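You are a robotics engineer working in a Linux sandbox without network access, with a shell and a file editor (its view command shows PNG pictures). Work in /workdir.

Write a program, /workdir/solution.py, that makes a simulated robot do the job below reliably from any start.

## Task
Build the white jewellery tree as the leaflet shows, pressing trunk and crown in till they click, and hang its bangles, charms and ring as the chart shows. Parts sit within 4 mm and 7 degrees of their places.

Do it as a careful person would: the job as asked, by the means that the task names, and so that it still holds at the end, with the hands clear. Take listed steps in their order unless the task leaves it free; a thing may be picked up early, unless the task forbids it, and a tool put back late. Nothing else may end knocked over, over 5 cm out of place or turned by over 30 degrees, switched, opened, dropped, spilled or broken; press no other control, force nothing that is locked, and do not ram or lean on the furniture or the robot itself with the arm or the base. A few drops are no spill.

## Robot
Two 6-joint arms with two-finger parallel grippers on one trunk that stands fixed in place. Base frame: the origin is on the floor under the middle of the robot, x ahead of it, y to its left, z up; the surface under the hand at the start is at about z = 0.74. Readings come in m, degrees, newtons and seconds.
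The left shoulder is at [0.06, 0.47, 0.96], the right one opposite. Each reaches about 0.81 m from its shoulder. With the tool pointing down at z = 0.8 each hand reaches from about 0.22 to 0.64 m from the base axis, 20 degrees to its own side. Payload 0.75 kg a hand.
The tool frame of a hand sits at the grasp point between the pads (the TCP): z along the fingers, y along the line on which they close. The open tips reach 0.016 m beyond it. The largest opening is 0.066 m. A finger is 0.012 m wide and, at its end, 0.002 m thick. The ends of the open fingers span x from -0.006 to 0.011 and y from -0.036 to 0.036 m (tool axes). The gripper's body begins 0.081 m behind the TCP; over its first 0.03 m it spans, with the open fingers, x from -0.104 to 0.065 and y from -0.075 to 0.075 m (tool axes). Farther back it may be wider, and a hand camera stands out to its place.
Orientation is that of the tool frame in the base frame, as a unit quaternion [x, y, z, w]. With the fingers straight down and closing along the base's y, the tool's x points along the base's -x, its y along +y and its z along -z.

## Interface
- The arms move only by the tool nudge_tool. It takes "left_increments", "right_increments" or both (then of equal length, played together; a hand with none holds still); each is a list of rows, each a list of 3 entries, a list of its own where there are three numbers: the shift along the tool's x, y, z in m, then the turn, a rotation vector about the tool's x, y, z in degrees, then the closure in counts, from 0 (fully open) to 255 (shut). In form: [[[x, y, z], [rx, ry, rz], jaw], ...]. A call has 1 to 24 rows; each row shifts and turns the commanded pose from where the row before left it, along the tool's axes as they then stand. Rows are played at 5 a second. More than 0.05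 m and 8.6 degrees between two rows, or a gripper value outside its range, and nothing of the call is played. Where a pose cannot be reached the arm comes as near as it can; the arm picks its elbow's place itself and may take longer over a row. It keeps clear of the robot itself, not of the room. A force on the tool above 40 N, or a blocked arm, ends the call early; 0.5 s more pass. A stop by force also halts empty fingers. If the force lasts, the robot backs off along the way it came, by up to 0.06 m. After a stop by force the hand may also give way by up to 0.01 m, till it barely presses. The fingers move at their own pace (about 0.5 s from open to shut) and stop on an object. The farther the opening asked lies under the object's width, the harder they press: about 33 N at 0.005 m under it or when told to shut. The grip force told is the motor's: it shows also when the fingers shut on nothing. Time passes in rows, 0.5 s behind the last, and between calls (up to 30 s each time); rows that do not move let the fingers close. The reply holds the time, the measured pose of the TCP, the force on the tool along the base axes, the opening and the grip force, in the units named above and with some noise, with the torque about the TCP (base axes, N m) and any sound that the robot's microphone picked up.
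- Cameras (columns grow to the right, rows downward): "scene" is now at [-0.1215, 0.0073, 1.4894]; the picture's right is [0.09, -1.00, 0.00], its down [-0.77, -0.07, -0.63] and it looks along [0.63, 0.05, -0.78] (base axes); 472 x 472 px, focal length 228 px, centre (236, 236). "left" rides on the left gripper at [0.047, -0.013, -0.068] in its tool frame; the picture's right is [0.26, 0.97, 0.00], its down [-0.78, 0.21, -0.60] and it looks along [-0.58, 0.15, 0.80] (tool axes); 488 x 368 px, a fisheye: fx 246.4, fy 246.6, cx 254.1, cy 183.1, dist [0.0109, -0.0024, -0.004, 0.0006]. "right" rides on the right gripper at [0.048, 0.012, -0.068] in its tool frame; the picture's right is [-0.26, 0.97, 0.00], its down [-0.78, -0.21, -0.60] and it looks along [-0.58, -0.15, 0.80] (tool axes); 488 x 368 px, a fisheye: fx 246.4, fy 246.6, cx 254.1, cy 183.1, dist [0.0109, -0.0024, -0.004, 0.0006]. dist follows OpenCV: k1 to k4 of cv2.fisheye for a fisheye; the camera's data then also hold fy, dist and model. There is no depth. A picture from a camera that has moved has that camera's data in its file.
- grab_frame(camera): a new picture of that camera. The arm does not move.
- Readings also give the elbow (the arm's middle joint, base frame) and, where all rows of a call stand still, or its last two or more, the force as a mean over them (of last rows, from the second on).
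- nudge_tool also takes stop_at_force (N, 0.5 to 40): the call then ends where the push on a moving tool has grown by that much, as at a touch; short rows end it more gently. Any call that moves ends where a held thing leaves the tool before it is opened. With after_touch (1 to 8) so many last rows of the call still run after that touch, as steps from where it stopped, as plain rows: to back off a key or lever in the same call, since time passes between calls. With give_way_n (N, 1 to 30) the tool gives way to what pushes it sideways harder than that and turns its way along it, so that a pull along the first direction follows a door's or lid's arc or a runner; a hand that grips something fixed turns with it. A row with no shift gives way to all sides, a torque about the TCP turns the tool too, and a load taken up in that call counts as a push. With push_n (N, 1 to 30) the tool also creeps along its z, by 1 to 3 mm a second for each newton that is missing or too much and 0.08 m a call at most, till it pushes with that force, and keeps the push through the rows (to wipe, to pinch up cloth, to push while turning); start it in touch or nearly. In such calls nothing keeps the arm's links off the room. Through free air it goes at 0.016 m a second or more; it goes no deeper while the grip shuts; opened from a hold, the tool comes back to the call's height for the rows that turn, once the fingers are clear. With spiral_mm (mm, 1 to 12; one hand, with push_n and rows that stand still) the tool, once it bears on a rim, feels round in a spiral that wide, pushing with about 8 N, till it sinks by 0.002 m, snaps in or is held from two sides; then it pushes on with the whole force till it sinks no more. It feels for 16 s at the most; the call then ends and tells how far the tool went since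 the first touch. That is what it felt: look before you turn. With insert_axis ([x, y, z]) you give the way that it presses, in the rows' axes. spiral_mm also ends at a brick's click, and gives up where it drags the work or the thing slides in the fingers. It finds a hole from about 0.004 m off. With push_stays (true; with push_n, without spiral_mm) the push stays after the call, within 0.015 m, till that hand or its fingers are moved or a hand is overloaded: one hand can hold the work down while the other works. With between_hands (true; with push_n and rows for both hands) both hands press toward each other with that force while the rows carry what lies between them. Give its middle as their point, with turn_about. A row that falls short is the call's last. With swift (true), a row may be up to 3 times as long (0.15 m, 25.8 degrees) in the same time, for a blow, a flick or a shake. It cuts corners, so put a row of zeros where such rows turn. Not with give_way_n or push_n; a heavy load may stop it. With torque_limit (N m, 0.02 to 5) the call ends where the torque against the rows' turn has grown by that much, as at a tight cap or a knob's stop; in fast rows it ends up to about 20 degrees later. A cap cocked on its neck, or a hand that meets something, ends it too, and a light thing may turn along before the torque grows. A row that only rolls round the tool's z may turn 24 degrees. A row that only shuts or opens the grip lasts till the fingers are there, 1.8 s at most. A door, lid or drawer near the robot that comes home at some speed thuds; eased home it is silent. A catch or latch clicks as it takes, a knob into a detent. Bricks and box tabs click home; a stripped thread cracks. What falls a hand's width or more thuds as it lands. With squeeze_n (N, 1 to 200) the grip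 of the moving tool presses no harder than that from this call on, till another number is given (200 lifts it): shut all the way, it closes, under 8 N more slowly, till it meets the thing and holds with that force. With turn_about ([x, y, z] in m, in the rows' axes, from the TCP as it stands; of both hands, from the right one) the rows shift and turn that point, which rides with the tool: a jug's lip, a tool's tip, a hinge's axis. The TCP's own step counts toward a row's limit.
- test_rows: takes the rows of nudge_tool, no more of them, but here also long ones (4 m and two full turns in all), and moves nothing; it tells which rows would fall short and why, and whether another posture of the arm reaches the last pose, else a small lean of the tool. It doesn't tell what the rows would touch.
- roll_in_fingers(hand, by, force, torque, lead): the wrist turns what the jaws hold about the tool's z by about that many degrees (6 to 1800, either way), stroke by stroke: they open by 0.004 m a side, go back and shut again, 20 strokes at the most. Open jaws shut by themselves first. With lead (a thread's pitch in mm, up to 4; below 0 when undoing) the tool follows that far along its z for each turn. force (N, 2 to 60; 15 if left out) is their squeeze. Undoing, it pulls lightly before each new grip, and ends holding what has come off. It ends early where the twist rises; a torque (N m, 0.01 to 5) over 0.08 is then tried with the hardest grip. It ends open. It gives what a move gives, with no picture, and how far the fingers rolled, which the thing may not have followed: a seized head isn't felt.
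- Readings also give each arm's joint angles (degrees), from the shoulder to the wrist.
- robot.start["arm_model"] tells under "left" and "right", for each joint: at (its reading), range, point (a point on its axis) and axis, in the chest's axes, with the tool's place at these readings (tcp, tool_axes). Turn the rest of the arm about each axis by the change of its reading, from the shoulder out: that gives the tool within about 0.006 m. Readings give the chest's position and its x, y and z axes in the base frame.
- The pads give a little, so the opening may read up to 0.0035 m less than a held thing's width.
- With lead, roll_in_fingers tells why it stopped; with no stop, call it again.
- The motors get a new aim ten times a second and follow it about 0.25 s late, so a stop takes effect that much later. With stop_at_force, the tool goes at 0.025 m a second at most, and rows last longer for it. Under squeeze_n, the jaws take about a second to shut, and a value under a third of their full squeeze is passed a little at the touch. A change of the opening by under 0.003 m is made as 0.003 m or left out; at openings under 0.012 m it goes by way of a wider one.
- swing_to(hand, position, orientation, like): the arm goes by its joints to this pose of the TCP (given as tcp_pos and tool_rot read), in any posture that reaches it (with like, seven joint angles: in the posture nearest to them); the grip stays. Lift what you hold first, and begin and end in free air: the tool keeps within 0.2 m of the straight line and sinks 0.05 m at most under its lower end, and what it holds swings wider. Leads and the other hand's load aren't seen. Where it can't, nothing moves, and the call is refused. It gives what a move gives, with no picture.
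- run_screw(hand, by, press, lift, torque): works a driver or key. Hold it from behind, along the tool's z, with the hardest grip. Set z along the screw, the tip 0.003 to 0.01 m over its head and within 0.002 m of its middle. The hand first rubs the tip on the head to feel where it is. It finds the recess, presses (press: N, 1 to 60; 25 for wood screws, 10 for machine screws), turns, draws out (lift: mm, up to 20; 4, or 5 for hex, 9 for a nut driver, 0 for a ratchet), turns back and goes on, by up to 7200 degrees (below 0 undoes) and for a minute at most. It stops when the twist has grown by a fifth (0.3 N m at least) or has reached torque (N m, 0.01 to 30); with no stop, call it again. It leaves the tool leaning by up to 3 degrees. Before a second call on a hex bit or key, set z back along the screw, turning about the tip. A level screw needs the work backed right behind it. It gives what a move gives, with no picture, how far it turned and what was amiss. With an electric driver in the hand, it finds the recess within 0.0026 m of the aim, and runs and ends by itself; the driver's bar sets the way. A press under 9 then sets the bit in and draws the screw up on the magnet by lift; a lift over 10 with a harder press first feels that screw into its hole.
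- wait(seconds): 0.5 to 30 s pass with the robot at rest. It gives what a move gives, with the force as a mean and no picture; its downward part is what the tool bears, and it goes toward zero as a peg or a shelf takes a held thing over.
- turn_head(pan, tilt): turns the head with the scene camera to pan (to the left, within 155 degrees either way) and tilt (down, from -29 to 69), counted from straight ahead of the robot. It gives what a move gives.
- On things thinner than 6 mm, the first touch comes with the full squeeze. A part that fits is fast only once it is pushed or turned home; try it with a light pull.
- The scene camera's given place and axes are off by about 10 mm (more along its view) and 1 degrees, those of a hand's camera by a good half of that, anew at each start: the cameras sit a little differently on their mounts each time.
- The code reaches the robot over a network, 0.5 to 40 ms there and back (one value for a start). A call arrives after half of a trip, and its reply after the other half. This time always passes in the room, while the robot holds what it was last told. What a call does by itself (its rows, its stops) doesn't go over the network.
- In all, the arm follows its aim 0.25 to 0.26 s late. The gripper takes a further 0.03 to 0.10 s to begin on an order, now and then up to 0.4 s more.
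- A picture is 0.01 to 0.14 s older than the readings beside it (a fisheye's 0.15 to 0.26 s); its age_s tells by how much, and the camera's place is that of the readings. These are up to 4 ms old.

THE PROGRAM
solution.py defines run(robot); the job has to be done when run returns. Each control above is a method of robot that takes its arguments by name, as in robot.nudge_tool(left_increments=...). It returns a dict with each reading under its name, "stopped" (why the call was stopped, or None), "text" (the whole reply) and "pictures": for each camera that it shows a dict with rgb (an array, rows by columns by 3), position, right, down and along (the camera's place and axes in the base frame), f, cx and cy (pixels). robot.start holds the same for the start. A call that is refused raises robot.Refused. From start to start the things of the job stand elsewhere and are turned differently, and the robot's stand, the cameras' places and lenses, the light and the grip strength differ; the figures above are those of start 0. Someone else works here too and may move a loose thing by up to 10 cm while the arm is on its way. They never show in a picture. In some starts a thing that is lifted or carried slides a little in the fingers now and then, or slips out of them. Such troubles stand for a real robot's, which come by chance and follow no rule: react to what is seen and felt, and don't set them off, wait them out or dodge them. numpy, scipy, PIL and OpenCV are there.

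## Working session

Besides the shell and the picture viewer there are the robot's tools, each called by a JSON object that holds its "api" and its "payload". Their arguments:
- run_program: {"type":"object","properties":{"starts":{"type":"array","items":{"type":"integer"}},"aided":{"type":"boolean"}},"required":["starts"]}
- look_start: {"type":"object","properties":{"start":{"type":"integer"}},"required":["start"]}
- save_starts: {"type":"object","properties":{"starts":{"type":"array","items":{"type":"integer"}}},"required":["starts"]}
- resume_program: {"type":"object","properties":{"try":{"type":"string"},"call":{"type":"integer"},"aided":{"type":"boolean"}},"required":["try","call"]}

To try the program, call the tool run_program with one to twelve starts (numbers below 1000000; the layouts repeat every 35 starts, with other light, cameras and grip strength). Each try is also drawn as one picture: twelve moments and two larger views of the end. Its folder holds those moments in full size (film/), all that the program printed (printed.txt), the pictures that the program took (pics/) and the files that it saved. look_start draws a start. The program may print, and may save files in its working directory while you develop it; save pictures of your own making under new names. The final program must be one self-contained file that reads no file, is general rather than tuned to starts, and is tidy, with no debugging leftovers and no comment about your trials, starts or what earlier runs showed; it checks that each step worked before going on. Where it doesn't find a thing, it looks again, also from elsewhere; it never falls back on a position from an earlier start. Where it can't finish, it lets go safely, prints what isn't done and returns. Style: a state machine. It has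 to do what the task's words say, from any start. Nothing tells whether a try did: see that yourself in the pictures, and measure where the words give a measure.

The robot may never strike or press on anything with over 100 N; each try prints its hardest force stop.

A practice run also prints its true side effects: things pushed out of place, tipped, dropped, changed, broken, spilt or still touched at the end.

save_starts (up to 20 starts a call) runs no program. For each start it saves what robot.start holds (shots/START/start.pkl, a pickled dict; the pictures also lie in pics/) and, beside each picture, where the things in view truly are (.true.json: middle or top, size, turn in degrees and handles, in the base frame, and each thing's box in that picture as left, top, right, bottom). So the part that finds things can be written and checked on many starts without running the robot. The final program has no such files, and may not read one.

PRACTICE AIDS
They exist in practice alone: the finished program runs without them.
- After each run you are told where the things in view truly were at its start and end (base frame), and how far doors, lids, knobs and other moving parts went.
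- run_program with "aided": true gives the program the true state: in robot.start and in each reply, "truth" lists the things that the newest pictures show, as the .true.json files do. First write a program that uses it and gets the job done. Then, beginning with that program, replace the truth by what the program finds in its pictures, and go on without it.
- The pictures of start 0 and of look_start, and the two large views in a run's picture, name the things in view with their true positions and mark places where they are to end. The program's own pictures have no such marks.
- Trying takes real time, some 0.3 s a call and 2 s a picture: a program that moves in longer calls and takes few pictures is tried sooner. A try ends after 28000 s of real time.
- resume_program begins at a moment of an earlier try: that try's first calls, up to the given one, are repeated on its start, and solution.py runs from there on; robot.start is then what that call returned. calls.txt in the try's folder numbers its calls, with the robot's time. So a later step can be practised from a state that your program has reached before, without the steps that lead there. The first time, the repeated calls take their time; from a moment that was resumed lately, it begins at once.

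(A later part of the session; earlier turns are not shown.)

```bash
cd /workdir; cat src/plan.py; sed -n '/^FINGER/,$p' src/shapes.py
```

```text
# ---------------------------------------------------------- choosing grasps

JAW_SLACK, STANDOFF, LIFT, HANDOVER_COST = 0.012, 0.05, 0.04 * EZ, 8.0


def room_cost(room, least):
    return np.where(room > least, 2.5 * ramp(room, least + 0.005, least) + 0.7 * ramp(room, 0.02, 0), np.inf)


def lever_cost(grasps, pressed=False):
    """Dislike of holding a part far from its peg, which would make the peg jam."""
    pinch = apply_each(grasps["T"], PINCH[None])[:, 0]
    lever = norm(pinch[:, :2], axis=1) * (1 + pressed)
    return (lever / 0.016) ** 2 + 20 * ramp(lever, 0.038, 0.07) + pinch[:, 2] / 0.1


def present_grasp(arm):
    return np.array([(inv(arm.held.local), arm.opening + 0.002, 0, 0, 0)], GRASP)


def by_width(measure, poses, widths):
    """Apply a measure of room to poses in groups of the same jaw opening."""
    room = np.zeros(len(poses))
    for width in np.unique(widths):
        room[widths == width] = measure(poses[widths == width], width)
    return room


class Planner:
    """Finds the cheapest chain of grasps that takes one part from where it is to its place."""

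    ALOFT = pose([0, 0, 2.0])

    def __init__(self, scene, part, shunned=(), lenience=0.0):
        self.scene, self.part, self.shunned, self.lenience, self.known = scene, part, shunned, lenience, {}

    def grasps(self):
        """The part's grasps, and for one that is not held, more around those that have the most room."""
        grasps = [self.fitting(self.part.grasps(self.part.T[2, :3]))]
        for arm in self.scene.arms if not any(arm.held for arm in self.scene.arms) else ():
            grasps.append(self.roomiest(arm, self.fitting(jiggled(self.roomiest(arm, grasps[0], 30), 30)), 12))
        return np.concatenate(grasps)

    def fitting(self, grasps):
        """Those of some grasps for which the part's own shape leaves room."""
        own = Space(self.scene.arms[0], self.part.shape.beads + [0, 0, 2.0, 0], [])
        grasps = grasps[by_width(own.hand_room, self.ALOFT @ grasps["T"], grasps["width"]) > -0.0015]
        room = np.min([by_width(own.hand_room, backed(self.ALOFT @ grasps["T"], back), grasps["width"] + JAW_SLACK)
                       for back in (0, 0.025)], 0)
        grasps["cost"] += 2 * ramp(room, 0.0055, 0.002)
        for T in self.shunned:
            grasps["cost"] += 4 * ramp(norm(grasps["T"][:, :3, 2] - T[:3, 2], axis=1), 0.5, 0.1)
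        return grasps[room > 0.002]

    def roomiest(self, arm, grasps, count):
        tools = self.part.T @ grasps["T"]
        reach = arm.solve(tools)[1].max(1)
        grasps, tools, reach = (each[reach > -0.03] for each in (grasps, tools, reach))
        room = by_width(self.scene.space(arm, self.part, alone=True).hand_room, tools, grasps["width"] + JAW_SLACK)
        return grasps[np.argsort(0.0004 * grasps["cost"] - np.minimum(room, 0.2 * reach))[:count]]

    def rate(self, arm, grasps, forms, dislikes, shifts, least):
        """Costs of holding the part in the best of some equivalent poses and shifting it from there.

        Gives, for each grasp, the cost, the part's pose and the joints at the first shift,
        where the hand also has to come or go along its fingers.
        """
        tools, least = (forms[:, None] @ grasps["T"]).reshape(-1, 4, 4), least - self.lenience
        widths = np.tile(grasps["width"], len(forms)) + JAW_SLACK
        keys = np.c_[tools[:, :3].reshape(-1, 12), widths] @ np.sqrt(np.arange(2.5, 15))
        _, first, spread = np.unique(keys.round(7), return_index=True, return_inverse=True)
        tools, widths = tools[first], widths[first]
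        stops = [shifted(tools, shift) for shift in shifts]
        stops += [backed(stops[0], back) for back in (STANDOFF / 2, STANDOFF)]
        q, room = arm.solve(np.array(stops))
        cost = (posture_cost(q, room).max(0) + 0.3 * norm((q[0] - arm.q) * LEVERS, axis=2)
                + np.where(np.abs(q - q[0]).max((0, 3)) < rad(45), 0, np.inf))
        q, cost = q[:, np.arange(len(tools)), cost.argmin(1)], cost.min(1)
        space, room = self.scene.space(arm, self.part, alone=True), np.where(np.isfinite(cost), 1.0, -1.0)
        for joints in q:
            alive = np.flatnonzero(room > least)
            room[alive] = np.minimum(room[alive], by_width(space.room, joints[alive], widths[alive]))
        cost = (cost + room_cost(room, least))[spread].reshape(len(forms), -1) + np.c_[dislikes]
        form = cost.argmin(0)
        return cost.min(0), forms[form], q[0][spread].reshape(len(forms), -1, 6)[form, np.arange(len(grasps))]

    def lifts(self):
        """The shifts that take the part into the air: up, out from under things, or off the branch on which it hangs."""
        part = self.part
        for other in self.scene.parts:
            if not (part.peg or other.peg) and other.homeward and other.support.placed:
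                offset = (part.T - other.goal)[:3, 3] @ other.support.T[:3, :3]
                if norm(other.way[1:] - offset, axis=1).min() < 7 * other.slack:
                    ahead = other.way[norm(other.way, axis=1) > norm(offset)]
                    return list((ahead[::-1] - offset) @ other.support.T[:3, :3].T)
        ways = [[LIFT]] + [[0.007 * EZ, 0.009 * EZ + aside, LIFT + aside] for aside in np.kron([[0.015], [0.035]], compass(12))]
        space, beads, steps = self.scene.space(self.scene.arms[0], part, alone=True), part.beads, np.linspace(0.25, 1, 4)[:, None]
        paths = [np.vstack([a + steps * (b - a) for a, b in itertools.pairwise([0 * LIFT] + way)]) for way in ways]
        costs = [ramp(space.around(path[path[:, 2] > 0.006, None] + beads[:, :3], beads[:, 3]), 0.003, -0.006).max()
                 + 3 * norm(path[-1, :2]) for path in paths]
        return ways[0 if part.stands or part.parent else np.argmin(costs)]

    def shut_in_by(self, piece):
        """Whether a piece, once in its place, would leave the part only a few of its ways to be picked up."""
        counts, kept = [], (piece.parent, piece.local)
        for piece.parent, piece.local in (kept, piece.home):
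            counts.append(sum(np.isfinite(self.picking(arm)[0]).sum() for arm in self.scene.arms))
        piece.parent, piece.local = kept
        return counts[1] < min(0.8 * counts[0], 40)

    def divert(self):
        """Bind the part for the handiest free stopover; says whether there is one."""
        scene, part, options = self.scene, self.part, []
        space, beads = scene.space(scene.arms[0], part, alone=True), part.shape.beads
        beads, holds = beads[beads[:, 2] >= 0], []
        for arm in scene.arms:
            if arm.held is part:
                holds.append((arm, present_grasp(arm), 0))
            elif not arm.other.held:
                cost = self.picking(arm)[0] + self.grasps["cost"]
                best = varied(self.grasps, cost, 12)
                holds += [(arm, self.grasps[best], cost[best])] * bool(best)
        part.support = scene.tray
        for part.seat, dislike in part.stopovers():
            if (space.around(apply(part.goal, beads[:, :3]) + 0.012 * EZ, beads[:, 3]) > 0.008
                    and norm(space.beads[:, :3] - part.goal[:3, 3], axis=1).min() > 0.03):
                costs = [(cost + self.placing(arm, grasps)[0]).min() for arm, grasps, cost in holds]
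                crowding = np.mean(space.from_solids(part.goal[:3, 3] + np.kron([[0.025], [0.045]], compass(12)) + 0.004 * EZ) < 0.003)
                options.append((min(costs + [20]) + dislike + 8 * crowding + 10 * part.seat[0, 3] + 5 * abs(part.seat[1, 3]), part.seat))
        part.support, part.seat = (scene.tray, min(options, key=lambda option: option[0])[1]) if options else part.home
        self.known = {}
        return bool(options)

    def picking(self, arm):
        cost, _, q = self.rate(arm, self.grasps, self.part.T[None], [0], [0 * LIFT] + self.lifts(), 0.0008)
        return cost + self.part.stands * lever_cost(self.grasps), q

    def placing(self, arm, grasps):
        part = self.part
        turns, dislikes = part.endings()
        cost, form, q = self.rate(arm, grasps, part.goal @ turns, dislikes, part.way[::-1] @ part.support.T[:3, :3].T, 0.003)
        camera_above = (form @ grasps["T"])[:, 2, 0]
        return cost + bool(part.peg) * (lever_cost(grasps, part.clicks) + 0.5 + 0.5 * camera_above), form, q

    def onward(self, arm, depth):
        """For each grasp of an arm, the cost of getting the part to its place by so many handovers."""
        if (arm, depth) not in self.known:
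            if depth:
                cost, later = np.full(len(self.grasps), np.inf), self.onward(arm.other, depth - 1)
                for k in varied(self.grasps, later, 5):
                    mixed = self.grasps["cost"] + random.uniform(0, 3, len(cost))
                    cost = np.minimum(cost, self.beside(arm.other, self.grasps[k], mixed) + later[k] + HANDOVER_COST)
            else:
                cost = self.placing(arm, self.grasps)[0] + self.grasps["cost"]
            self.known[arm, depth] = cost
        return self.known[arm, depth]

    def beside(self, giver, grasp, cost, most=250):
        """Costs of the other hand's grasps, with the room that the giver's grasp leaves them."""
        beads = np.vstack([giver.gripper.beads(grasp["width"] + slack) for slack in (0, JAW_SLACK)])
        space = Space(giver.other, np.c_[apply(self.ALOFT @ grasp["T"], beads[:, :3]), beads[:, 3]], [])
        best, total = np.argsort(cost)[:min(most, np.isfinite(cost).sum())], np.full(len(cost), np.inf)
        room = by_width(space.hand_room, self.ALOFT @ self.grasps["T"][best], self.grasps["width"][best] + JAW_SLACK)
        total[best] = cost[best] + room_cost(room, max(0.008 - self.lenience, 0.005))
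        return total

    def meeting(self, giver, given, taken):
        """The cost of a place in the air where both hands can hold the part, and their joints there."""
        count, arms = 4000, (giver, giver.other)
        poses = random_poses(count, [0.28, -0.2, 0.86], [0.46, 0.2, 1.08])
        cost, joints = 6 * (poses[:, 2, 3] - 0.86), []
        for arm, grasp in zip(arms, (given, taken)):
            q, room = arm.solve(np.array([backed(poses @ grasp["T"], back) for back in (0, STANDOFF)]))
            each = (posture_cost(q, room).max(0) + 0.5 * norm((q[0] - arm.q) * LEVERS, axis=2)
                    + np.where(np.abs(q[1] - q[0]).max(2) < rad(40), 0, np.inf))
            joints.append(q[:, np.arange(count), each.argmin(1)])
            cost += each.min(1)
        best = np.argsort(cost)[:min(150, np.isfinite(cost).sum())]
        for arm, q in zip(arms, joints):
            space = self.scene.space(arm, self.part, alone=True)
            for stop in q:
                best = best[space.room(stop[best], 0.04) > 0.02] if len(best) else best
        beads = self.part.shape.beads
        best = best[space.around(apply_each(poses[best], beads[:, :3]), beads[:, 3]) > 0.02] if len(best) else best
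        return (cost[best[0]], joints[0][0, best[0]], joints[1][0, best[0]]) if len(best) else (np.inf, None, None)

    def resting_place(self, arm):
        """Joints that hold the part, as flat as can be, a lift's height over a free place on the mat, or None."""
        tools = self.scene.tray.T @ random_poses(6000, mm(-130, -330, 0), mm(100, 330, 0))
        hand, load = arm.gripper.beads(arm.opening + JAW_SLACK), self.scene.space(arm).load
        beads = np.vstack([hand[::4], load[::2]])
        tools[:, 2, 3] = TABLE + MAT_TOP / 1e3 + 0.004 + LIFT[2] - (tools[:, 2, :3] @ beads[:, :3].T - beads[:, 3]).min(1)
        q, room = arm.solve(np.array([tools, shifted(tools, -LIFT)]))
        cost = (posture_cost(q, room).max(0) + 200 * apply_each(tools, load[None, :, :3].mean(1))[..., 2]).ravel()
        q = q[0].reshape(-1, 6)[np.argsort(cost)[:min(300, np.isfinite(cost).sum())]]
        return next(iter(q[self.scene.space(arm).room(q) > 0.028]), None)

    def passing(self, giver, grasp, depths=(1, 2, 3)):
        """The cost of going on by handovers, the other hand's grasp and both arms' joints."""
        best = np.inf, None, None
        for depth in depths:
            if depth * HANDOVER_COST + 4 < best[0]:
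                cost = self.beside(giver, grasp, self.onward(giver.other, depth - 1)) + HANDOVER_COST
                for k in varied(self.grasps, cost, 4):
                    if cost[k] + 2 < best[0]:
                        extra, *joints = self.meeting(giver, grasp, self.grasps[k])
                        best = min(best, (cost[k] + extra, self.grasps[k], joints), key=lambda plan: plan[0])
        return best

    def first_grasp(self):
        """The arm, grasp and joints with which to pick the part up, or None."""
        picks = {arm: self.picking(arm) for arm in self.scene.arms}
        least, choice = np.inf, None
        for depth, arm in itertools.product(range(4), picks):
            cost, q = picks[arm]
            if cost.min() + depth * HANDOVER_COST + 4 * bool(depth) >= least:
                continue
            cost = cost + (self.grasps["cost"] if depth else self.onward(arm, 0))
            later = self.onward(arm.other, depth - 1) + HANDOVER_COST + 2 if depth else np.zeros(1)
            choices = varied(self.grasps, cost, 8 if depth else 1)
            if depth == 1:
                choices += [self.beside(arm.other, self.grasps[k], cost).argmin() for k in varied(self.grasps, later, 5)]
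            for k in choices:
                if cost[k] + later.min() < least:
                    total = cost[k] + (self.passing(arm, self.grasps[k], [depth])[0] if depth else 0)
                    if total < least:
                        least, choice = total, (arm, self.grasps[k], q[k])
                        dev.cost = round(float(least), 1), depth
        return choice


def varied(grasps, cost, count):
    """Indices of the cheapest grasps that differ well from one another."""
    cost, chosen = cost.copy(), []
    marks = np.c_[grasps["T"][:, :3, 2], (grasps["T"][:, :3, 3] + 0.008 * grasps["T"][:, :3, 2]) / 0.02]
    while len(chosen) < count and np.isfinite(cost).any():
        chosen.append(cost.argmin())
        cost += 4 * ramp(norm(marks - marks[chosen[-1]], axis=1), 1.2, 0.3)
        cost[chosen[-1]] = np.inf
    return chosen
FINGER = prism([(-2.6, 15.5, 0, 2), (8.8, 15.5, 0, 2), (-21.5, -38, 5.4, 26), (19.5, -38, 5.4, 26)])
KNUCKLE = prism([(x, z, 5.4, 27) for x, z in
                 ((-22, -38), (18, -38), (24, -41.5), (27.5, -48), (27.5, -56), (22, -82), (-28, -82), (-28, -52))])
RAIL = prism([(x, z, -y, y) for x in (-28, 20) for z, y in ((-81, 75), (-103, 75), (-128, 52))])
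HOUSING = prism([(x, z, -40, 40) for x in (-32, 28) for z in (-100, -165)])
BRACKET = prism([(x, z, -23, 23) for x, z in ((-30, -112), (-101, -93), (-112, -117), (-73, -137), (-30, -137))])
LENS_BOX = prism([(x, z, 2, 27) for x, z in ((24, -100), (66, -90), (66, -74), (52, -62), (40, -66))])
MOUNT = {"left": pose([0.0474, -0.0126, -0.0673], rot(rad([-31.156, -23.98, 72.45]))),
         "right": pose([0.0474, 0.0125, -0.0677], rot(rad([-25.70, -33.38, 100.82])))}
FINGER_TIP, PAD_MIDDLE, FULL_OPENING = 0.0155, 0.003, 0.066
PINCH = np.array([PAD_MIDDLE, 0, 0.01])


def finger_shape(side):
    """The outline of the light background around a finger, as its hand's camera sees it."""
    shape, flip = Shape(LIGHT, 2), np.array([1, side, 1])
    shape.line(flip * (6.9, -0.1, 15), flip * (-1.4, -0.1, 15), -EZ, -side * EY)
    shape.line(flip * (-1.4, -0.1, 15), flip * (-25.6, 6.7, -51), unit(flip * (1, 1, 0)))
    back = flip * np.array([(8.5, 1.9, 15), (11.7, 8.8, -1), (14.6, 15.7, -16), (17.1, 21.6, -29)])
    knuckle = [flip * (15.3 + 11.8 * np.sin(a), 26.5, -50.5 + 11.8 * np.cos(a)) for a in rad(np.arange(30, 110, 15))]
    for points, out in ((back, -unit(flip)), (knuckle, -side * EY)):
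        for a, b in itertools.pairwise(points):
            shape.line(a, b, out)
    return shape


def skin(corners, spacing):
    """Points spread over the hull of some corners."""
    weights = np.array([(a, b, 24 - a - b) for a in range(25) for b in range(25 - a)]) / 24
    points = np.vstack([weights @ corners[face] for face in ConvexHull(corners).simplices])
    kept, distance = list(corners), cKDTree(corners).query(points)[0]
    while distance.max() > spacing:
        kept.append(points[distance.argmax()])
        distance = np.minimum(distance, norm(points - kept[-1], axis=1))
    return np.array(kept)


class Gripper:
    """The gripper's bulk in the tool frame: convex pieces, and points on them."""

    def __init__(self, hand):
        flip = np.array([1, -1, 1])
        pieces = [(FINGER, 1, 0), (FINGER * flip, -1, 0), (KNUCKLE, 1, 1), (KNUCKLE * flip, -1, 1),
                  (RAIL, 0, 3), (HOUSING, 0, 4), (BRACKET, 0, 4), (LENS_BOX * [1, SIDE[hand], 1], 0, 3)]
        self.corners = [(corners, slide) for corners, slide, _ in pieces]
        planes, points = [], []
        for corners, slide, margin in pieces:
            faces = np.unique(ConvexHull(corners).equations.round(6), axis=0)
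            planes.append(np.c_[faces[:, :3], faces[:, 3] - margin / 1e3, -faces[:, 1] * slide / 2])
            spread = skin(corners, 0.007 if margin == 0 else 0.014)
            points.append(np.c_[spread, np.tile([margin / 1e3, slide / 2], (len(spread), 1))])
        self.starts = np.cumsum([0] + [len(p) for p in planes[:-1]])
        self.planes, self.points = np.vstack(planes).astype(np.float32), np.vstack(points)

    def beads(self, opening):
        return self.points[:, :4] + np.outer(self.points[:, 4] * opening, [0, 1, 0, 0])

    def pieces(self, opening):
        return [corners + EY * slide * opening / 2 for corners, slide in self.corners]

    def distance(self, points, opening):
        """A lower bound on the distance of points in the tool frame from the gripper."""
        terms = np.empty((5, len(points)), np.float32)
        terms[:3], terms[3], terms[4] = points.T, 1, opening
        return np.min([(planes @ terms).max(0) for planes in np.split(self.planes, self.starts[1:])], 0)
```

```bash
cd /workdir; cat src/parts.py
```

```text
# ------------------------------------------------------ the kit (sizes in mm)

TABLE = 0.74

# Length, radius, turn of the arms, half sides of the peg and of the socket; long to short.
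TRUNKS = ((89.8, 11.0, 24, (4.3, 5.9), (4.12, 5.63)),
          (75.3, 10.27, -26, (3.7, 5.3), (3.59, 4.91)),
          (60.0, 9.5, 22, (3.2, 4.7), (3.06, 4.26)))
CUP_REACH, CUP_DROP, CROWN_TURN, PEG = 38, 15.5, -31, 14.5
# Each bough's stem, and how far out its dip lies; all boughs are alike from their dips on.
BOUGHS = ((((0, 11.7, 23.1), (0, 31.9, 27.9), (0, 55.6, 29.3)), 79.5),
          (((0, 11.1, 22.4), (0, 24.5, 27.6), (0, 38.1, 29.7)), 61.1),
          (((0, 6.9, 18.0), (0, 18.5, 28.0), (0, 22.4, 29.4)), 45.3))
DIP_HEIGHT = 26.2
BOUGH_END = ((0, -14.4, 0), (0, 14.4, 0), (0, 28.0, 9.1), (-1.8, 36.5, 17.0), (-2.0, 42.7, 24.0), (-1.3, 49.5, 33.0))
TWIGS = (((0.8, 26.1, 7.1), (5.8, 43.4, 9.0), (7.2, 50.6, 12.2)),
         ((-1.2, -53.7, 3.2), (-2.5, -48.7, 11.7), (-4.5, -46.4, 25.5)))
CROWN_ARM = ((0, 31.7), (10.4, 48.1), (18.3, 56.7), (29.7, 64.5), (39.9, 61.9), (56.8, 62.2), (68.5, 71.1), (76.6, 81.0))
CROWN_TWIG = ((2.3, -0.6, 72.7), (-8.7, 4.8, 89.2), (-11.7, 6.7, 99.3))
HEART = ((3.1, -16.4), (9.4, -16.5), (14.0, -19.5), (15.0, -24.7), (12.9, -29.4), (0, -42.0))
SQUARE = ((6.2, -16.8), (13.3, -16.8), (13.3, -43.2), (0, -43.2))
# Place and half side of the wooden holders for the trunks, the crown and the spur.
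HOLDERS = ((-115, 130, 15.7), (-115, 20, 15.0), (-115, -85, 14.6), (-105, -205, 14.0), (125, 160, 14.0))
HOLDER_TOP, MAT_TOP = 26.2, 11
FOOT_PLACE = (55.3, 0, 32.6)
# Width and height of the leaflet and of the chart, and the way that they lean.
SIGNS, SIGN_UP = ((421, 299), (241, 181)), unit([0.5, 0, 0.866])


def tray_shape():
    shape = Shape(WOOD, 5)
    shape.box(0, 0, 160, 370, 0, MAT_TOP)
    shape.outline((0, 0, MAT_TOP), 152.9, 363.0, outward=-1)
    for x, y, half in HOLDERS:
        shape.block(x, y, half, half, MAT_TOP, HOLDER_TOP)
    shape.block(2.6, 215.3, 130.6, 13.0, MAT_TOP, 26.5)
    shape.block(28.4, -267, 33.6, 65.8, MAT_TOP, 22.2)
    shape.block(120.4, -267, 33.4, 65.8, MAT_TOP, 22.0)
    shape.block(-61.8, -322.6, 21.3, 31.2, MAT_TOP, 32.5)
    return shape


def surroundings_shape():
    """The walls, and the stretch of the table where other things stand."""
    shape = Shape()
    shape.box(0, -900, 1500, 190, -700, 1500)
    shape.box(560, 0, 190, 1500, -700, 1500)
    shape.box(80, 850, 300, 400, 0, 70)
    return shape


def stand_shape():
    shape = Shape()
    shape.box(-125, 0, 300, 800, 0, 835)
    shape.box(-200, 0, 200, 250, 0, 1700)
    return shape


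def sign_shape(width, height):
    shape = Shape(WHITE, 6)
    back, _, top = rise = height * SIGN_UP
    for side in (1, -1):
        shape.line(side * width / 2 * EY, side * width / 2 * EY + rise, side * EY)
        shape.line((side > 0) * rise - width / 2 * EY, (side > 0) * rise + width / 2 * EY, side * SIGN_UP)
    for s in np.arange(6) / 6:
        shape.box((1 + s) * back / 2 + 10, 0, (1 - s) * back / 2 + 10, width / 2 + 5, s * top, (s + 1 / 6) * top)
    return shape


def foot_shape():
    shape = Shape(WHITE, 3)
    shape.block(-15, 0, 60.3, 102.7, -22, 0, sides=False)
    shape.outline((0, 0, 0), 4.78, 6.41, outward=-1)
    shape.outline((-55, 0, 0), 3.65, 3.65, outward=-1)
    return shape


def trunk_shape(length, radius, turn, peg, socket):
    shape = Shape()
    shape.drum(0, length, radius, radius - 0.38)
    shape.outline((0, 0, length), *socket, outward=-1)
    shape.peg(*peg, PEG)
    for side in (1, -1):
        out = side * rot(EZ * rad(turn))[:, 1]
        cup, bend = CUP_REACH * out + (length - CUP_DROP) * EZ, 24.5 * out + (length - 43.3) * EZ
        shape.rod(cup, cup - 19 * EZ, 8.1, flat_ends=True)
        shape.rod(cup - 19 * EZ, cup - 24.2 * EZ, 8.1, 4.9)
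        shape.circle(cup, 8.1, EZ)
        shape.outline(cup, 3.55, 3.55, turn, -1)
        shape.rod((length - 51.5) * EZ, bend, 4.92)
        shape.rod(bend, cup - 21.3 * EZ, 4.92)
    return shape


def crown_shape():
    shape = Shape()
    shape.rod((0, 0, 0), (0, 0, 31.7), 8.65, 8.37, flat_ends=True)
    shape.circle(np.zeros(3), 8.65)
    shape.ball((0, 0, 31.7), 8.37)
    shape.limb(np.outer((31.7, 60, 85, 108.5), EZ), 4.02, 3.6, 2.63, 2.53)
    shape.peg(2.9, 4.1, PEG)
    for turn in (CROWN_TURN, CROWN_TURN + 180):
        side = yawed((0, 0, 0), turn)
        shape.limb(apply(side, np.insert(CROWN_ARM, 0, 0, axis=1)), 3.95, 2.57, 2.03)
        shape.limb(apply(side, CROWN_TWIG), 1.77)
    return shape


def bough_shape(spine, twigs):
    shape = Shape()
    shape.rod((0, 0, 0), spine[0], 7.75, 7.12, flat_ends=True)
    shape.circle(np.zeros(3), 7.75)
    shape.ball(spine[0], 7.12)
    shape.peg(3.27, 3.27, PEG)
    shape.limb(spine, 6.0, 3.93, 3.8, 3.45, 2.95, 3.14, 2.87, 2.69, 2.25, 2.46)
    for twig in twigs:
        shape.limb(twig, 1.62, 1.82)
    return shape


def spur_shape():
    shape = Shape()
    shape.drum(0, 7.3, 11.5, 11.5)
    shape.beads = np.zeros((0, 4))
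    shape.fill(7.7 * compass(12) + 3.65 * EZ, 4.1)
    shape.limb(np.outer((7.3, 30, 43.3), EZ), 6.93, 6.25, 3.7)
    shape.peg(3.27, 3.27, PEG)
    return shape


def band_shape(colour, *size):
    shape = Shape(colour)
    shape.band(*size)
    return shape


def charm_shape(metal, plate):
    shape = band_shape(metal, 15.7, 13.8, 3.6)
    shape.box(0, -25, 10, 7, -2, 2)
    outline = np.array(plate + tuple((-x, y) for x, y in plate[-2::-1]))
    for a, b in itertools.pairwise(np.insert(outline, 2, 0, axis=1)):
        shape.fill(0.88 * np.linspace(a, b, 2 + int(norm(b - a) / 5))[1:] - 3.5 * EY, 2.2)
        for face in (EZ, -EZ):
            shape.line(a + 2.2 * face, b + 2.2 * face, unit(cross(EZ, b - a)), face, ANY, rim=True)
    shape.fill(grid((-5, 0, 5), (-23, -28, -33), [0]), 2.2)
    return shape


# ------------------------------------------------------------------- grasps

# The tool's pose in the part's frame, and the middle and the axis of the stretch that is pinched.
GRASP = np.dtype([("T", float, (4, 4)), ("width", float), ("cost", float), ("centre", float, 3), ("axis", float, 3)])


def pinches(centre, closing, toward, tilts, width, cost, depths=(8, 4)):
    """Tool poses that close along a direction on a place (mm), tilted about that direction."""
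    tilt, side, depth = grid(rad(tilts), (1, -1), depths).T[..., None]
    y, z = side * closing, np.cos(tilt) * toward + np.sin(tilt) * cross(closing, toward)
    x = cross(y, z)
    grasps = np.zeros(len(x), GRASP)
    place = np.divide(centre, 1e3) - PAD_MIDDLE * x - (FINGER_TIP - depth / 1e3) * z
    grasps["T"][:, :3], grasps["T"][:, 3, 3] = np.stack([x, y, z, place], -1), 1
    grasps["width"], grasps["cost"] = width / 1e3, cost + 1.5 * (depth[:, 0] != depths[0])
    grasps["centre"] = np.divide(centre, 1e3)
    return grasps


def round_pinches(centre, axis, up, width, cost, depths=(8, 4), step=15):
    """Grasps across a round stretch, from all sides; some of them close exactly level."""
    level = unit(cross(axis, up + [0, 2e-3, 3e-3]))
    tilts = [tilt for tilt in np.arange(-165, 166, step) if abs(tilt) >= 15]
    grasps = np.concatenate([pinches(centre, rot(axis * turn) @ level, -axis, tilts, width, cost, depths)
                             for turn in rad(np.arange(0, 180, step))])
    grasps["axis"] = axis
    return grasps


def jiggled(grasps, count):
    """Many grasps near each given one: tilted a little, and turned about and shifted along a round stretch."""
    grasps = np.repeat(grasps, count)
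    T, (tilt, turn, shift) = grasps["T"], random.uniform(-1, 1, (3, len(grasps), 1))
    R = (Rotation.from_rotvec(rad(8) * turn * grasps["axis"]) * Rotation.from_rotvec(rad(9) * tilt * T[:, :3, 1])).as_matrix()
    T[:, :3] = R @ shifted(T, -grasps["centre"])[:, :3]
    T[:, :3, 3] += grasps["centre"] + 0.003 * shift * grasps["axis"]
    return grasps


def rim_pinches(radius, width, cost, depths):
    """Grasps on both faces of a ring's rim."""
    return np.concatenate([pinches(radius * out, EZ, -out, (-40, -20, 0, 20, 40), width, cost, depths)
                           for out in compass(24)])


def wall_pinches(radius, wall, cost):
    """Grasps on the inside and outside of a band's wall."""
    return np.concatenate([pinches(radius * out + 2 * end, out, -end, (-45, -20, 0, 20, 45), wall, cost, (5,))
                           for out in compass(24) for end in (EZ, -EZ)])


def turns_about_z(count, overturned=False):
    turns = [yawed((0, 0, 0), 360 * k / count) for k in range(count)]
    return np.array(turns + [T @ pose(R=rot(np.pi * EX)) for T in turns] * overturned)


def mm(*values):
    return np.array(values, float) / 1e3


def mat_places(height):
    return [pose(place / 1e3) for place in grid((-130, -60), range(-270, 140, 40), [MAT_TOP + height])]


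class Part(Node):
    """A loose part: how it may be gripped, where the kit keeps it and where it has to go.

    The seat is its pose on its support, at home or at a stopover on the tray; the way is the
    list of offsets from there (in the support's axes) through which it is brought in.
    """

    symmetries, skews, skew_cost = turns_about_z(1), (0,), 0
    peg, has_catch, hides_turn, slack = 0.0, False, False, 0.001

    def __init__(self, name, shape, slot, support, seat, way):
        super().__init__(np.eye(4), shape)
        self.name, self.slot, self.way = name, slot, np.array(way)
        self.support, self.seat = self.home = support, seat
        self.found = self.placed = False
        self.times_given_up = 0

    @property
    def goal(self):
        return self.support.T @ self.seat

    @property
    def homeward(self):
        return self.support is self.home[0]

    @property
    def clicks(self):
        return self.has_catch and self.homeward

    def stopovers(self):
        """Poses on the tray in which it can wait for its turn, and the dislike of each."""
        return [(self.slot, 0)] * bool(self.peg)

    def endings(self):
        """The turns against its seat in which the part may be left, and the dislike of each."""
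        turns = np.array([pose(R=rot(rad(skew) * EY)) @ self.symmetries for skew in self.skews])
        return turns.reshape(-1, 4, 4), np.repeat(np.square(self.skews) * self.skew_cost, len(self.symmetries))

    @property
    def stands(self):
        """Whether its peg points down, as it does in a socket."""
        return bool(self.peg and self.T[2, 2] > 0.99)

    def presume_in_slot(self, tray):
        """Place the part where the kit keeps it; says whether the kit has such a place."""
        if self.slot is not None:
            self.doubt(1, 2).parent, self.local = tray, self.slot
        return self.slot is not None

    def sits(self):
        """Whether it was seen in its place."""
        distance, angle = gap(self.T, self.nearest_turn(self.goal))
        return distance < 0.0035 and (angle < 6 or self.hides_turn) if self.peg else distance < 0.012

    def nearest_turn(self, T):
        """The one of the equivalent forms of a pose that is nearest to the part's own."""
        forms = T @ self.symmetries
        return forms[np.einsum("nij,ij->n", forms[:, :3, :3], self.T[:3, :3]).argmax()]


class Trunk(Part):
    symmetries = turns_about_z(2)
    peg, has_catch = PEG / 1e3, True

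    def __init__(self, name, size, support, height):
        self.length, self.radius, self.turn = TRUNKS[size][:3]
        super().__init__(name, trunk_shape(*TRUNKS[size]), pose(mm(*HOLDERS[size][:2], HOLDER_TOP)),
                         support, pose(mm(0, 0, height)), [mm(0, 0, 26), mm(0, 0, 0)])

    def grasps(self, up):
        out = CUP_REACH * rot(EZ * rad(self.turn))[:, 1]
        return np.concatenate([round_pinches(z * EZ, EZ, up, 2 * self.radius, 0) for z in np.linspace(14, self.length - 9, 4)]
                              + [round_pinches(z * EZ, EZ, up, 2 * self.radius, 3, (4,)) for z in (4, self.length - 4)]
                              + [round_pinches(side * out + (self.length - CUP_DROP - 8) * EZ, EZ, up, 16.2, 2, (4,))
                                 for side in (1, -1)])


class Crown(Part):
    symmetries = turns_about_z(2)
    peg, has_catch = PEG / 1e3, True

    def __init__(self, support):
        super().__init__("crown", crown_shape(), pose(mm(*HOLDERS[3][:2], HOLDER_TOP)),
                         support, pose(mm(0, 0, support.length)), [mm(0, 0, 26), mm(0, 0, 0)])

    def grasps(self, up):
        out = rot(EZ * rad(CROWN_TURN))[:, 1]
        return np.concatenate([round_pinches(z * EZ, EZ, up, width, cost)
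                               for z, width, cost in ((13, 16.8, 0), (23, 16.8, 0), (60, 7, 3))]
                              + [round_pinches(r * out + 62 * EZ, out, up, 5.5, 5) for r in (-48, 48)])


class Bough(Part):
    peg = PEG / 1e3

    def __init__(self, name, size, rank, support, side):
        stem, reach = BOUGHS[size]
        self.dip = np.array([0, reach, DIP_HEIGHT])
        self.spine = np.vstack([12 * EZ, stem, self.dip + BOUGH_END])
        cup = yawed(mm(0, 0, support.length - CUP_DROP), support.turn + 90 * (1 + SIDE[side]))
        super().__init__(name, bough_shape(self.spine, [self.dip + twig for twig in TWIGS[:2 - size]]),
                         pose(mm(-115.4 + 47.2 * rank, 215.8, 27.6), rot(-rad(3.3) * EX)),
                         support, cup @ pose(mm(0, CUP_REACH, 0)), [mm(0, 0, 24), mm(0, 0, 0)])

    def grasps(self, up):
        grasps = [round_pinches(9 * EZ, EZ, up, 14.8, 0, (6, 3), step=7.5)]
        for y, width, cost, step in ((11, 8, 1, 7.5), (18, 7.6, 1, 15), (25, 7.4, 1, 15), (33, 7.0, 1, 15),
                                     (self.dip[1] - 7, 6.2, 1, 15), (self.dip[1] + 7, 6.2, 1, 15), (self.dip[1] + 39, 5, 2, 15)):
            a, b = np.transpose([np.interp([y - 2, y + 2], self.spine[:, 1], values) for values in self.spine.T])
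            grasps.append(round_pinches((a + b) / 2, unit(b - a), up, width, cost, (5,), step))
        return np.concatenate(grasps)


class Spur(Part):
    symmetries = turns_about_z(4)
    peg, hides_turn = PEG / 1e3, True

    def __init__(self, foot):
        super().__init__("spur", spur_shape(), pose(mm(*HOLDERS[4][:2], HOLDER_TOP)),
                         foot, pose(mm(-55, 0, 0)), [mm(0, 0, 24), mm(0, 0, 0)])

    def grasps(self, up):
        return np.concatenate([round_pinches(z * EZ, EZ, up, width, cost)
                               for z, width, cost in ((4, 23, 3), (18, 13.4, 1), (23, 13, 0), (29, 12.5, 0), (37, 10, 2))])

    def stopovers(self):
        return [(pose(mm(x, y, HOLDER_TOP)), 0) for x, y, _ in HOLDERS] + [(T, 8) for T in mat_places(PEG)]


class Ring(Part):
    symmetries = turns_about_z(24, overturned=True)

    def __init__(self, spur):
        super().__init__("green ring", band_shape(GREEN, 12.2, 9.25, 9.2), None, spur, pose(mm(0, 0, 12.3)),
                         [mm(0, 0, 52), mm(0, 0, 28), mm(0, 0, 5)])

    def grasps(self, up):
        return np.concatenate([round_pinches(z * EZ, EZ, up, 25, 0, (6, 4)) for z in (-4, 0, 4)]
                              + [rim_pinches(11, 10, 2, (4,))])

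    def stopovers(self):
        return [(T, 0) for T in mat_places(4.6)]


class Bangle(Part):
    symmetries, skews, skew_cost = turns_about_z(24, overturned=True), (0, -15, 15, -30, 30), 0.015
    slack = 0.004

    def __init__(self, name, colour, slot, bough):
        upright = rot(np.pi / 2 * EX)
        super().__init__(name, band_shape(colour, 32.26, 29.54, 11.1), pose(mm(*slot, 43), upright),
                         bough, pose((bough.dip - 26.3 * EZ) / 1e3, upright),
                         [mm(2, 76, 44), mm(2, 42, 42), mm(0, 0, 20), mm(0, 0, 3)])

    def grasps(self, up):
        return np.concatenate([rim_pinches(31, 12, 0, (6,)), wall_pinches(31, 3.2, 1.5)])


class Charm(Part):
    symmetries = np.array([np.eye(4), pose(R=rot(np.pi * EY))])
    skews, skew_cost, slack = (0, -15, 15, -30, 30, -45, 45), 0.005, 0.002

    def __init__(self, name, metal, plate, slot, crown, side):
        arm, upright = yawed((0, 0, 0), CROWN_TURN + 90 * (1 + SIDE[side])), rot(np.pi / 2 * EX)
        super().__init__(name, charm_shape(metal, plate), pose(mm(*slot, 54.5), upright),
                         crown, arm @ pose(mm(0, 48.5, 51), upright),
                         apply(arm, [mm(0, 44, 31), mm(0, 27, 28), mm(0, 13, 15), mm(0, 0, 8), mm(0, 0, 2)]))

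    def grasps(self, up):
        return np.concatenate([rim_pinches(14.7, 4.4, 0.5, (4,)),
                               pinches((0, -30, 0), EZ, EY, range(-120, 121, 15), 4.4, 0, (3,))])


def kit(foot):
    """All the parts in the leaflet's order, each bound for its place on the chart."""
    sizes, trunks = ("long", "medium", "short"), []
    for size, word in enumerate(sizes):
        trunks.append(Trunk(word + " trunk", size, *((trunks[-1], trunks[-1].length) if trunks else (foot, 0))))
    crown, spur = Crown(trunks[-1]), Spur(foot)
    boughs = {(word, side): Bough(f"{word} {side} bough", size, 2 * size + k, trunks[size], side)
              for size, word in enumerate(sizes) for k, side in enumerate(("right", "left"))}
    bangles = [Bangle(name + " bangle", colour, slot, boughs[place]) for name, colour, slot, place in (
        ("teal", TEAL, (120, -267), ("long", "left")), ("purple", PURPLE, (120, -215), ("long", "right")),
        ("yellow", YELLOW, (28, -215), ("medium", "left")), ("red", RED, (120, -319), ("medium", "right")),
        ("orange", ORANGE, (28, -319), ("short", "left")), ("blue", BLUE, (28, -267), ("short", "right")))]
    charms = [Charm("square charm", SILVER, SQUARE, (-62, -345), crown, "left"),
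              Charm("heart charm", GOLD, HEART, (-62, -300), crown, "right")]
    return trunks + [crown] + list(boughs.values()) + [spur, Ring(spur)] + bangles + charms
```

```bash
cd /workdir; cat exp/dev.py; cat tmp/l.sh tmp/z.py tmp/ed.py tmp/lib.py mk.py
```

```text
# ================= development harness (never part of the final program)
import os, pickle, sys, time, traceback, types, glob
class Pick(pickle.Pickler):
    def persistent_id(s, o):
        if isinstance(o, (type, types.FunctionType)) and globals().get(o.__name__) is o: return ('g', o.__name__)
        if isinstance(o, (Tap, Replay)): return ('robot',)
        if isinstance(o, np.ndarray) and id(o) in dev.files: return ('pic', dev.files[id(o)][0])
    def reducer_override(s, o):
        if isinstance(o, View):
            d = {k: v for k, v in o.__dict__.items() if k not in ('rgb', '_oriented', 'depth', 'clear') and not k.startswith('_')}
            d['depth'] = cv2.imencode('.png', np.uint16(np.clip(o.depth, 0, 9) * 1000))[1]
            d['clear'] = cv2.imencode('.png', o.clear)[1]
            return (new_view, (), d, None, None, set_view)
        return NotImplemented
def new_view(): return View.__new__(View)
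def set_view(v, d):
    v.__dict__.update(d); v.depth = np.float32(cv2.imdecode(d['depth'], -1)) / 1000; v.clear = cv2.imdecode(d['clear'], -1)
    v.set_balance(v.balance)
class Unpick(pickle.Unpickler):
    def persistent_load(s, p):
        if p[0] == 'g': return globals()[p[1]]
        if p[0] == 'robot': return dev.robot
        f = p[1] if os.path.exists(p[1]) else sorted(glob.glob('/workdir/runs/*/' + os.path.basename(p[1])))[0]
        a = np.load(f); dev.keep(a, p[1]); return a
class Tap:
    def __init__(s, robot): s.r = robot; s.start = robot.start; s.Refused = robot.Refused
    def __getattr__(s, name):
        if name.startswith('__'): raise AttributeError(name)
        def call(**a):
            dev.n += 1
            try: rep = getattr(s.r, name)(**a)
            except s.Refused as e:
                dev.record(name, a, str(e)); dev.note('REFUSED', name, str(e)[:200]); raise
            dev.record(name, a, rep)
            return rep
        return call
class Replay:
    class Refused(Exception): pass
    class End(BaseException): pass
    def __init__(s, run, n=0):
        s.f = open(run + '/log.pkl', 'rb'); s.n = n; s.start = Unpick(s.f).load()['rep']
    def __getattr__(s, name):
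        if name.startswith('__'): raise AttributeError(name)
        def call(**a):
            while True:
                try: e = Unpick(s.f).load()
                except EOFError: raise s.End('end of log')
                if e['n'] > s.n and (e['name'] == name or name == 'grab_frame' or e['name'] == 'grab_frame'): break
            if e['name'] != name or a.get('camera') != e['args'].get('camera'): raise s.End('diverged at %d: %s for %s' % (e['n'], e['name'], name))
            s.n = dev.n = e['n']
            if isinstance(e['rep'], str): raise s.Refused(e['rep'])
            dev.heed(e['rep']); return e['rep']
        return call
class Dev:
    def __init__(s): s.n = 0; s.files = {}; s.out = sys.stdout; s.log = None; s.robot = None; s.clock = 0; s.truth = {}; s.dir = '/workdir/tmp/dev/'; s.t0 = time.time(); s.stop = None; s.shown = []
    def keep(s, a, f):
        import weakref
        k = id(a); s.files[k] = (f, weakref.ref(a, lambda _: s.files.pop(k, None)))
    def heed(s, rep):
        s.clock = rep.get('clock', s.clock)
        if rep.get('truth'): s.things = rep['truth']
        for t in rep.get('truth') or []: s.truth[t['name']] = t
        extra = {k: v for k, v in rep.items() if v and not k.startswith(('left', 'right', 'chest', 'head', 'text', 'pic', 'truth', 'clock', 'taken'))}
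        if extra: s.note('REPLY', str(extra)[:300])
    def record(s, name, a, rep):
        if not isinstance(rep, str):
            for c, p in rep.get('pictures', {}).items():
                f = '%s_%04d_%s.npy' % (s.tag, s.n, c); p['rgb'] = np.array(p['rgb'], np.uint8); np.save(f, p['rgb']); s.keep(p['rgb'], f)
            s.heed(rep); rep = {k: ({c: dict(p) for c, p in v.items()} if k == 'pictures' else v) for k, v in rep.items()}
        Pick(s.log).dump(dict(n=s.n, name=name, args=a, rep=rep)); s.log.flush()
    def note(s, *a): print('%4d %6.1f' % (s.n, s.clock), *a, file=s.out, flush=True)
    def show(s, views, outs, label=''):
        f = s.dir + 'v%04d_%s.jpg' % (s.n, label.replace(' ', '_')[:30]); s.shown.append(f)
        cv2.imwrite(f, np.hstack([draw(v, outs, 2, '%d %s' % (s.n, label))[:736] if v.dist is not None else draw(v, outs, 2, label)[104:840] for v in views]))
    def checkpoint(s, job):
        s.note('=====', job.state.name, job.part.name if job.part else '', 'wall %.0f cpu %.0f' % (time.time() - s.t0, time.process_time()))
        if s.log:
            with open('c%04d.pkl' % s.n, 'wb') as f: Pick(f).dump((job, random.bit_generator.state, s.truth))
        if s.stop and eval(s.stop, globals(), dict(job=job, n=s.n, state=job.state.name, part=job.part.name if job.part else '')): raise Replay.End('stop')
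    def cheat(s, scene):
        y = [t for t in s.truth.values() if t['name'].startswith('yellow')][0]['centre']; d = scene.tray.T[:3, 3] - [y[0] - .028, y[1] + .215, .74]
        for part in scene.parts:
            t = s.truth.get({'spur': 'ring spur', 'green ring': 'green resin ring'}.get(part.name))
            if t: part.local = yawed(t['centre'] + d - (0.0185 * EZ if part.peg else 0), t['yaw']); part.found = True; part.doubt(2, 3)
    def load(s, path):
        job, state, s.truth = Unpick(open(path, 'rb')).load(); random.bit_generator.state = state
        s.n = int(path[-8:-4])
        for p, new in zip(job.scene.parts, kit(job.scene.foot)):
            p.home = (p.home[0] if hasattr(p, 'home') else p.support), new.seat
            if not p.homeward: new.seat = p.seat
            for k, v in new.__dict__.items():
                if k in ('shape', 'slot', 'seat', 'way', 'spine', 'dip', 'length') or not hasattr(p, k): setattr(p, k, v)
        if s.robot is not None:
            fresh = Job(s.robot)
            for old, new in zip([job, job.scene] + job.scene.arms, [fresh, fresh.scene] + fresh.scene.arms):
                for k, v in new.__dict__.items():
                    if k == 'gripper' or not hasattr(old, k): setattr(old, k, v)
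        for o in job.scene.parts + [job.scene.tray, job.scene.foot] + [v.node for v in getattr(job.scene, 'views', [])]: o.__dict__.setdefault('expected', None)
        for arm in job.scene.arms:
            if 'balance' in arm.__dict__: arm.whites = [arm.__dict__.pop('balance')] * 200
            vs = [v for v in getattr(job.scene, 'views', []) if getattr(v, 'arm', None) is arm]
            if getattr(arm, 'field', None) is None and vs:
                import copy; f = arm.field = copy.copy(vs[0]); f.node = Node(arm.mount); f.depth = 9 * np.float32(f.clear)
                for c in arm.gripper.pieces(FULL_OPENING)[:5]: f.cover(c)
        return job
    def replay(s, run, n):
        run = glob.glob('/workdir/runs/%s*' % run)[0]; os.makedirs(s.dir, exist_ok=True); s.robot = Replay(run, n)
        return s.load('%s/c%04d.pkl' % (run, n))
dev = Dev()
def run(robot):
    dev.out = open('out.txt', 'w'); dev.log = open('log.pkl', 'wb'); dev.dir = ''; dev.tag = 'p%08x' % np.random.default_rng().integers(1 << 32)
    dev.robot = Tap(robot); dev.stop = STOP
    try:
        job = dev.load(RESUME) if RESUME else None
        dev.record('start', {}, robot.start)
        job = job or Job(dev.robot)
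        globals().get('experiment', Job.run)(job)
    except Replay.End: pass
    except Exception: dev.note(traceback.format_exc()); print(traceback.format_exc()[-160:])
    dev.note('end wall %.0f cpu %.0f' % (time.time() - dev.t0, time.process_time()))
#!/bin/bash
# l.sh RUN [from to] : compact log
f=$(ls -d /workdir/runs/$1*|head -1)/out.txt
if [ -z "$2" ]; then grep -vE "locate .* True|locate camera .* w [0-9]{1,2} |proposal|settle|stay|travel|arm_model|stops so far|CHOOSE|===== VERIFY|===== INSPECT|===== BRING" $f | cut -c1-170
else awk -v a=$2 -v b=$3 '($1+0>=a && $1+0<=b)' $f | grep -vE "arm_model|stay|travel|BEGIN|REPLY \{'stops" | cut -c1-170; fi
import sys,glob,cv2,numpy as np
# z.py RUN n:x,y,half ...   zoomed raw crops
d=glob.glob('runs/%s*'%sys.argv[1])[0];ims=[]
for a in sys.argv[2:]:
    n,*r=a.split(':');im=np.load(glob.glob(d+'/p*_%04d_*.npy'%int(n))[0])[...,::-1]
    if r:
        x,y,h=eval(r[0]);im=cv2.resize(cv2.getRectSubPix(im,(2*h,2*h),(x,y)),(480,480),interpolation=cv2.INTER_CUBIC)
    else: im=cv2.resize(im,(640,480),interpolation=cv2.INTER_CUBIC)
    cv2.putText(im,n,(3,20),0,.6,(0,255,255),2);ims.append(im)
w=max(i.shape[1] for i in ims);c=min(len(ims),1950//w);M=np.zeros((480*-(-len(ims)//c),w*c,3),'u1')
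for k,i in enumerate(ims): M[k//c*480:k//c*480+480,k%c*w:k%c*w+i.shape[1]]=i
cv2.imwrite('tmp/a.png',M)
def sub(f,*pairs):
    p='/workdir/src/%s.py'%f;s=open(p).read()
    for a,b in zip(pairs[::2],pairs[1::2]):
        if isinstance(a,tuple):
            i=s.index(a[0]);j=s.index(a[1],i+1) if a[1] else len(s);s=s[:i]+b+s[j:]
        else:
            assert s.count(a)==1,(f,a,s.count(a));s=s.replace(a,b)
    open(p,'w').write(s)
import pickle,sys,time,json,os,glob
SRC=open('/workdir/src/ORDER').read().split()
for f in SRC: exec(compile(open(f'/workdir/src/{f}.py').read(),f'/workdir/src/{f}.py','exec'))
exec(open('/workdir/exp/draw.py').read())
def loadpics(run):
    L=pickle.load(open(run+'/log.pkl','rb'));out=[];last=None
    for e in L:
        if 'left_tcp_pos' in e['rep']: last=e
        if e['name']=='grab_frame':
            c,p=list(e['rep']['pictures'].items())[0]; out.append(dict(cam=c,pic=p,rep=last['rep']))
    return out
exec(compile(open('/workdir/exp/dev.py').read(),'/workdir/exp/dev.py','exec'))
def entries(run):
    f=open(glob.glob('/workdir/runs/%s*'%run)[0]+'/log.pkl','rb')
    while True:
        try: yield Unpick(f).load()
        except EOFError: return
#!/usr/bin/env python3
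"""mk.py final | mk.py [resume=RUN:CALL] [stop=EXPR] [exp=NAME]"""
import sys,re,glob
a=dict(x.split('=',1) for x in sys.argv[1:] if '=' in x)
src=''.join(open(f'/workdir/src/{f}.py').read() for f in open('/workdir/src/ORDER').read().split())
if 'final' in sys.argv:
    src=''.join(l for l in src.splitlines(True) if not re.match(r'\s*dev\.',l))
    assert not re.search(r'\bdev\b',src)
else:
    res=None
    if 'resume' in a:
        r,n=a['resume'].split(':');res='%s/c%04d.pkl'%(glob.glob('/workdir/runs/%s*'%r)[0],int(n));open(res)
    src+='\n'+open('/workdir/exp/draw.py').read()+open('/workdir/exp/dev.py').read()+'RESUME=%r\nSTOP=%r\n'%(res,a.get('stop'))
    if 'exp' in a: src+=open('/workdir/exp/%s.py'%a['exp']).read()
compile(src,'solution.py','exec');open('/workdir/solution.py','w').write(src);print(len(src.splitlines()),'lines')
```

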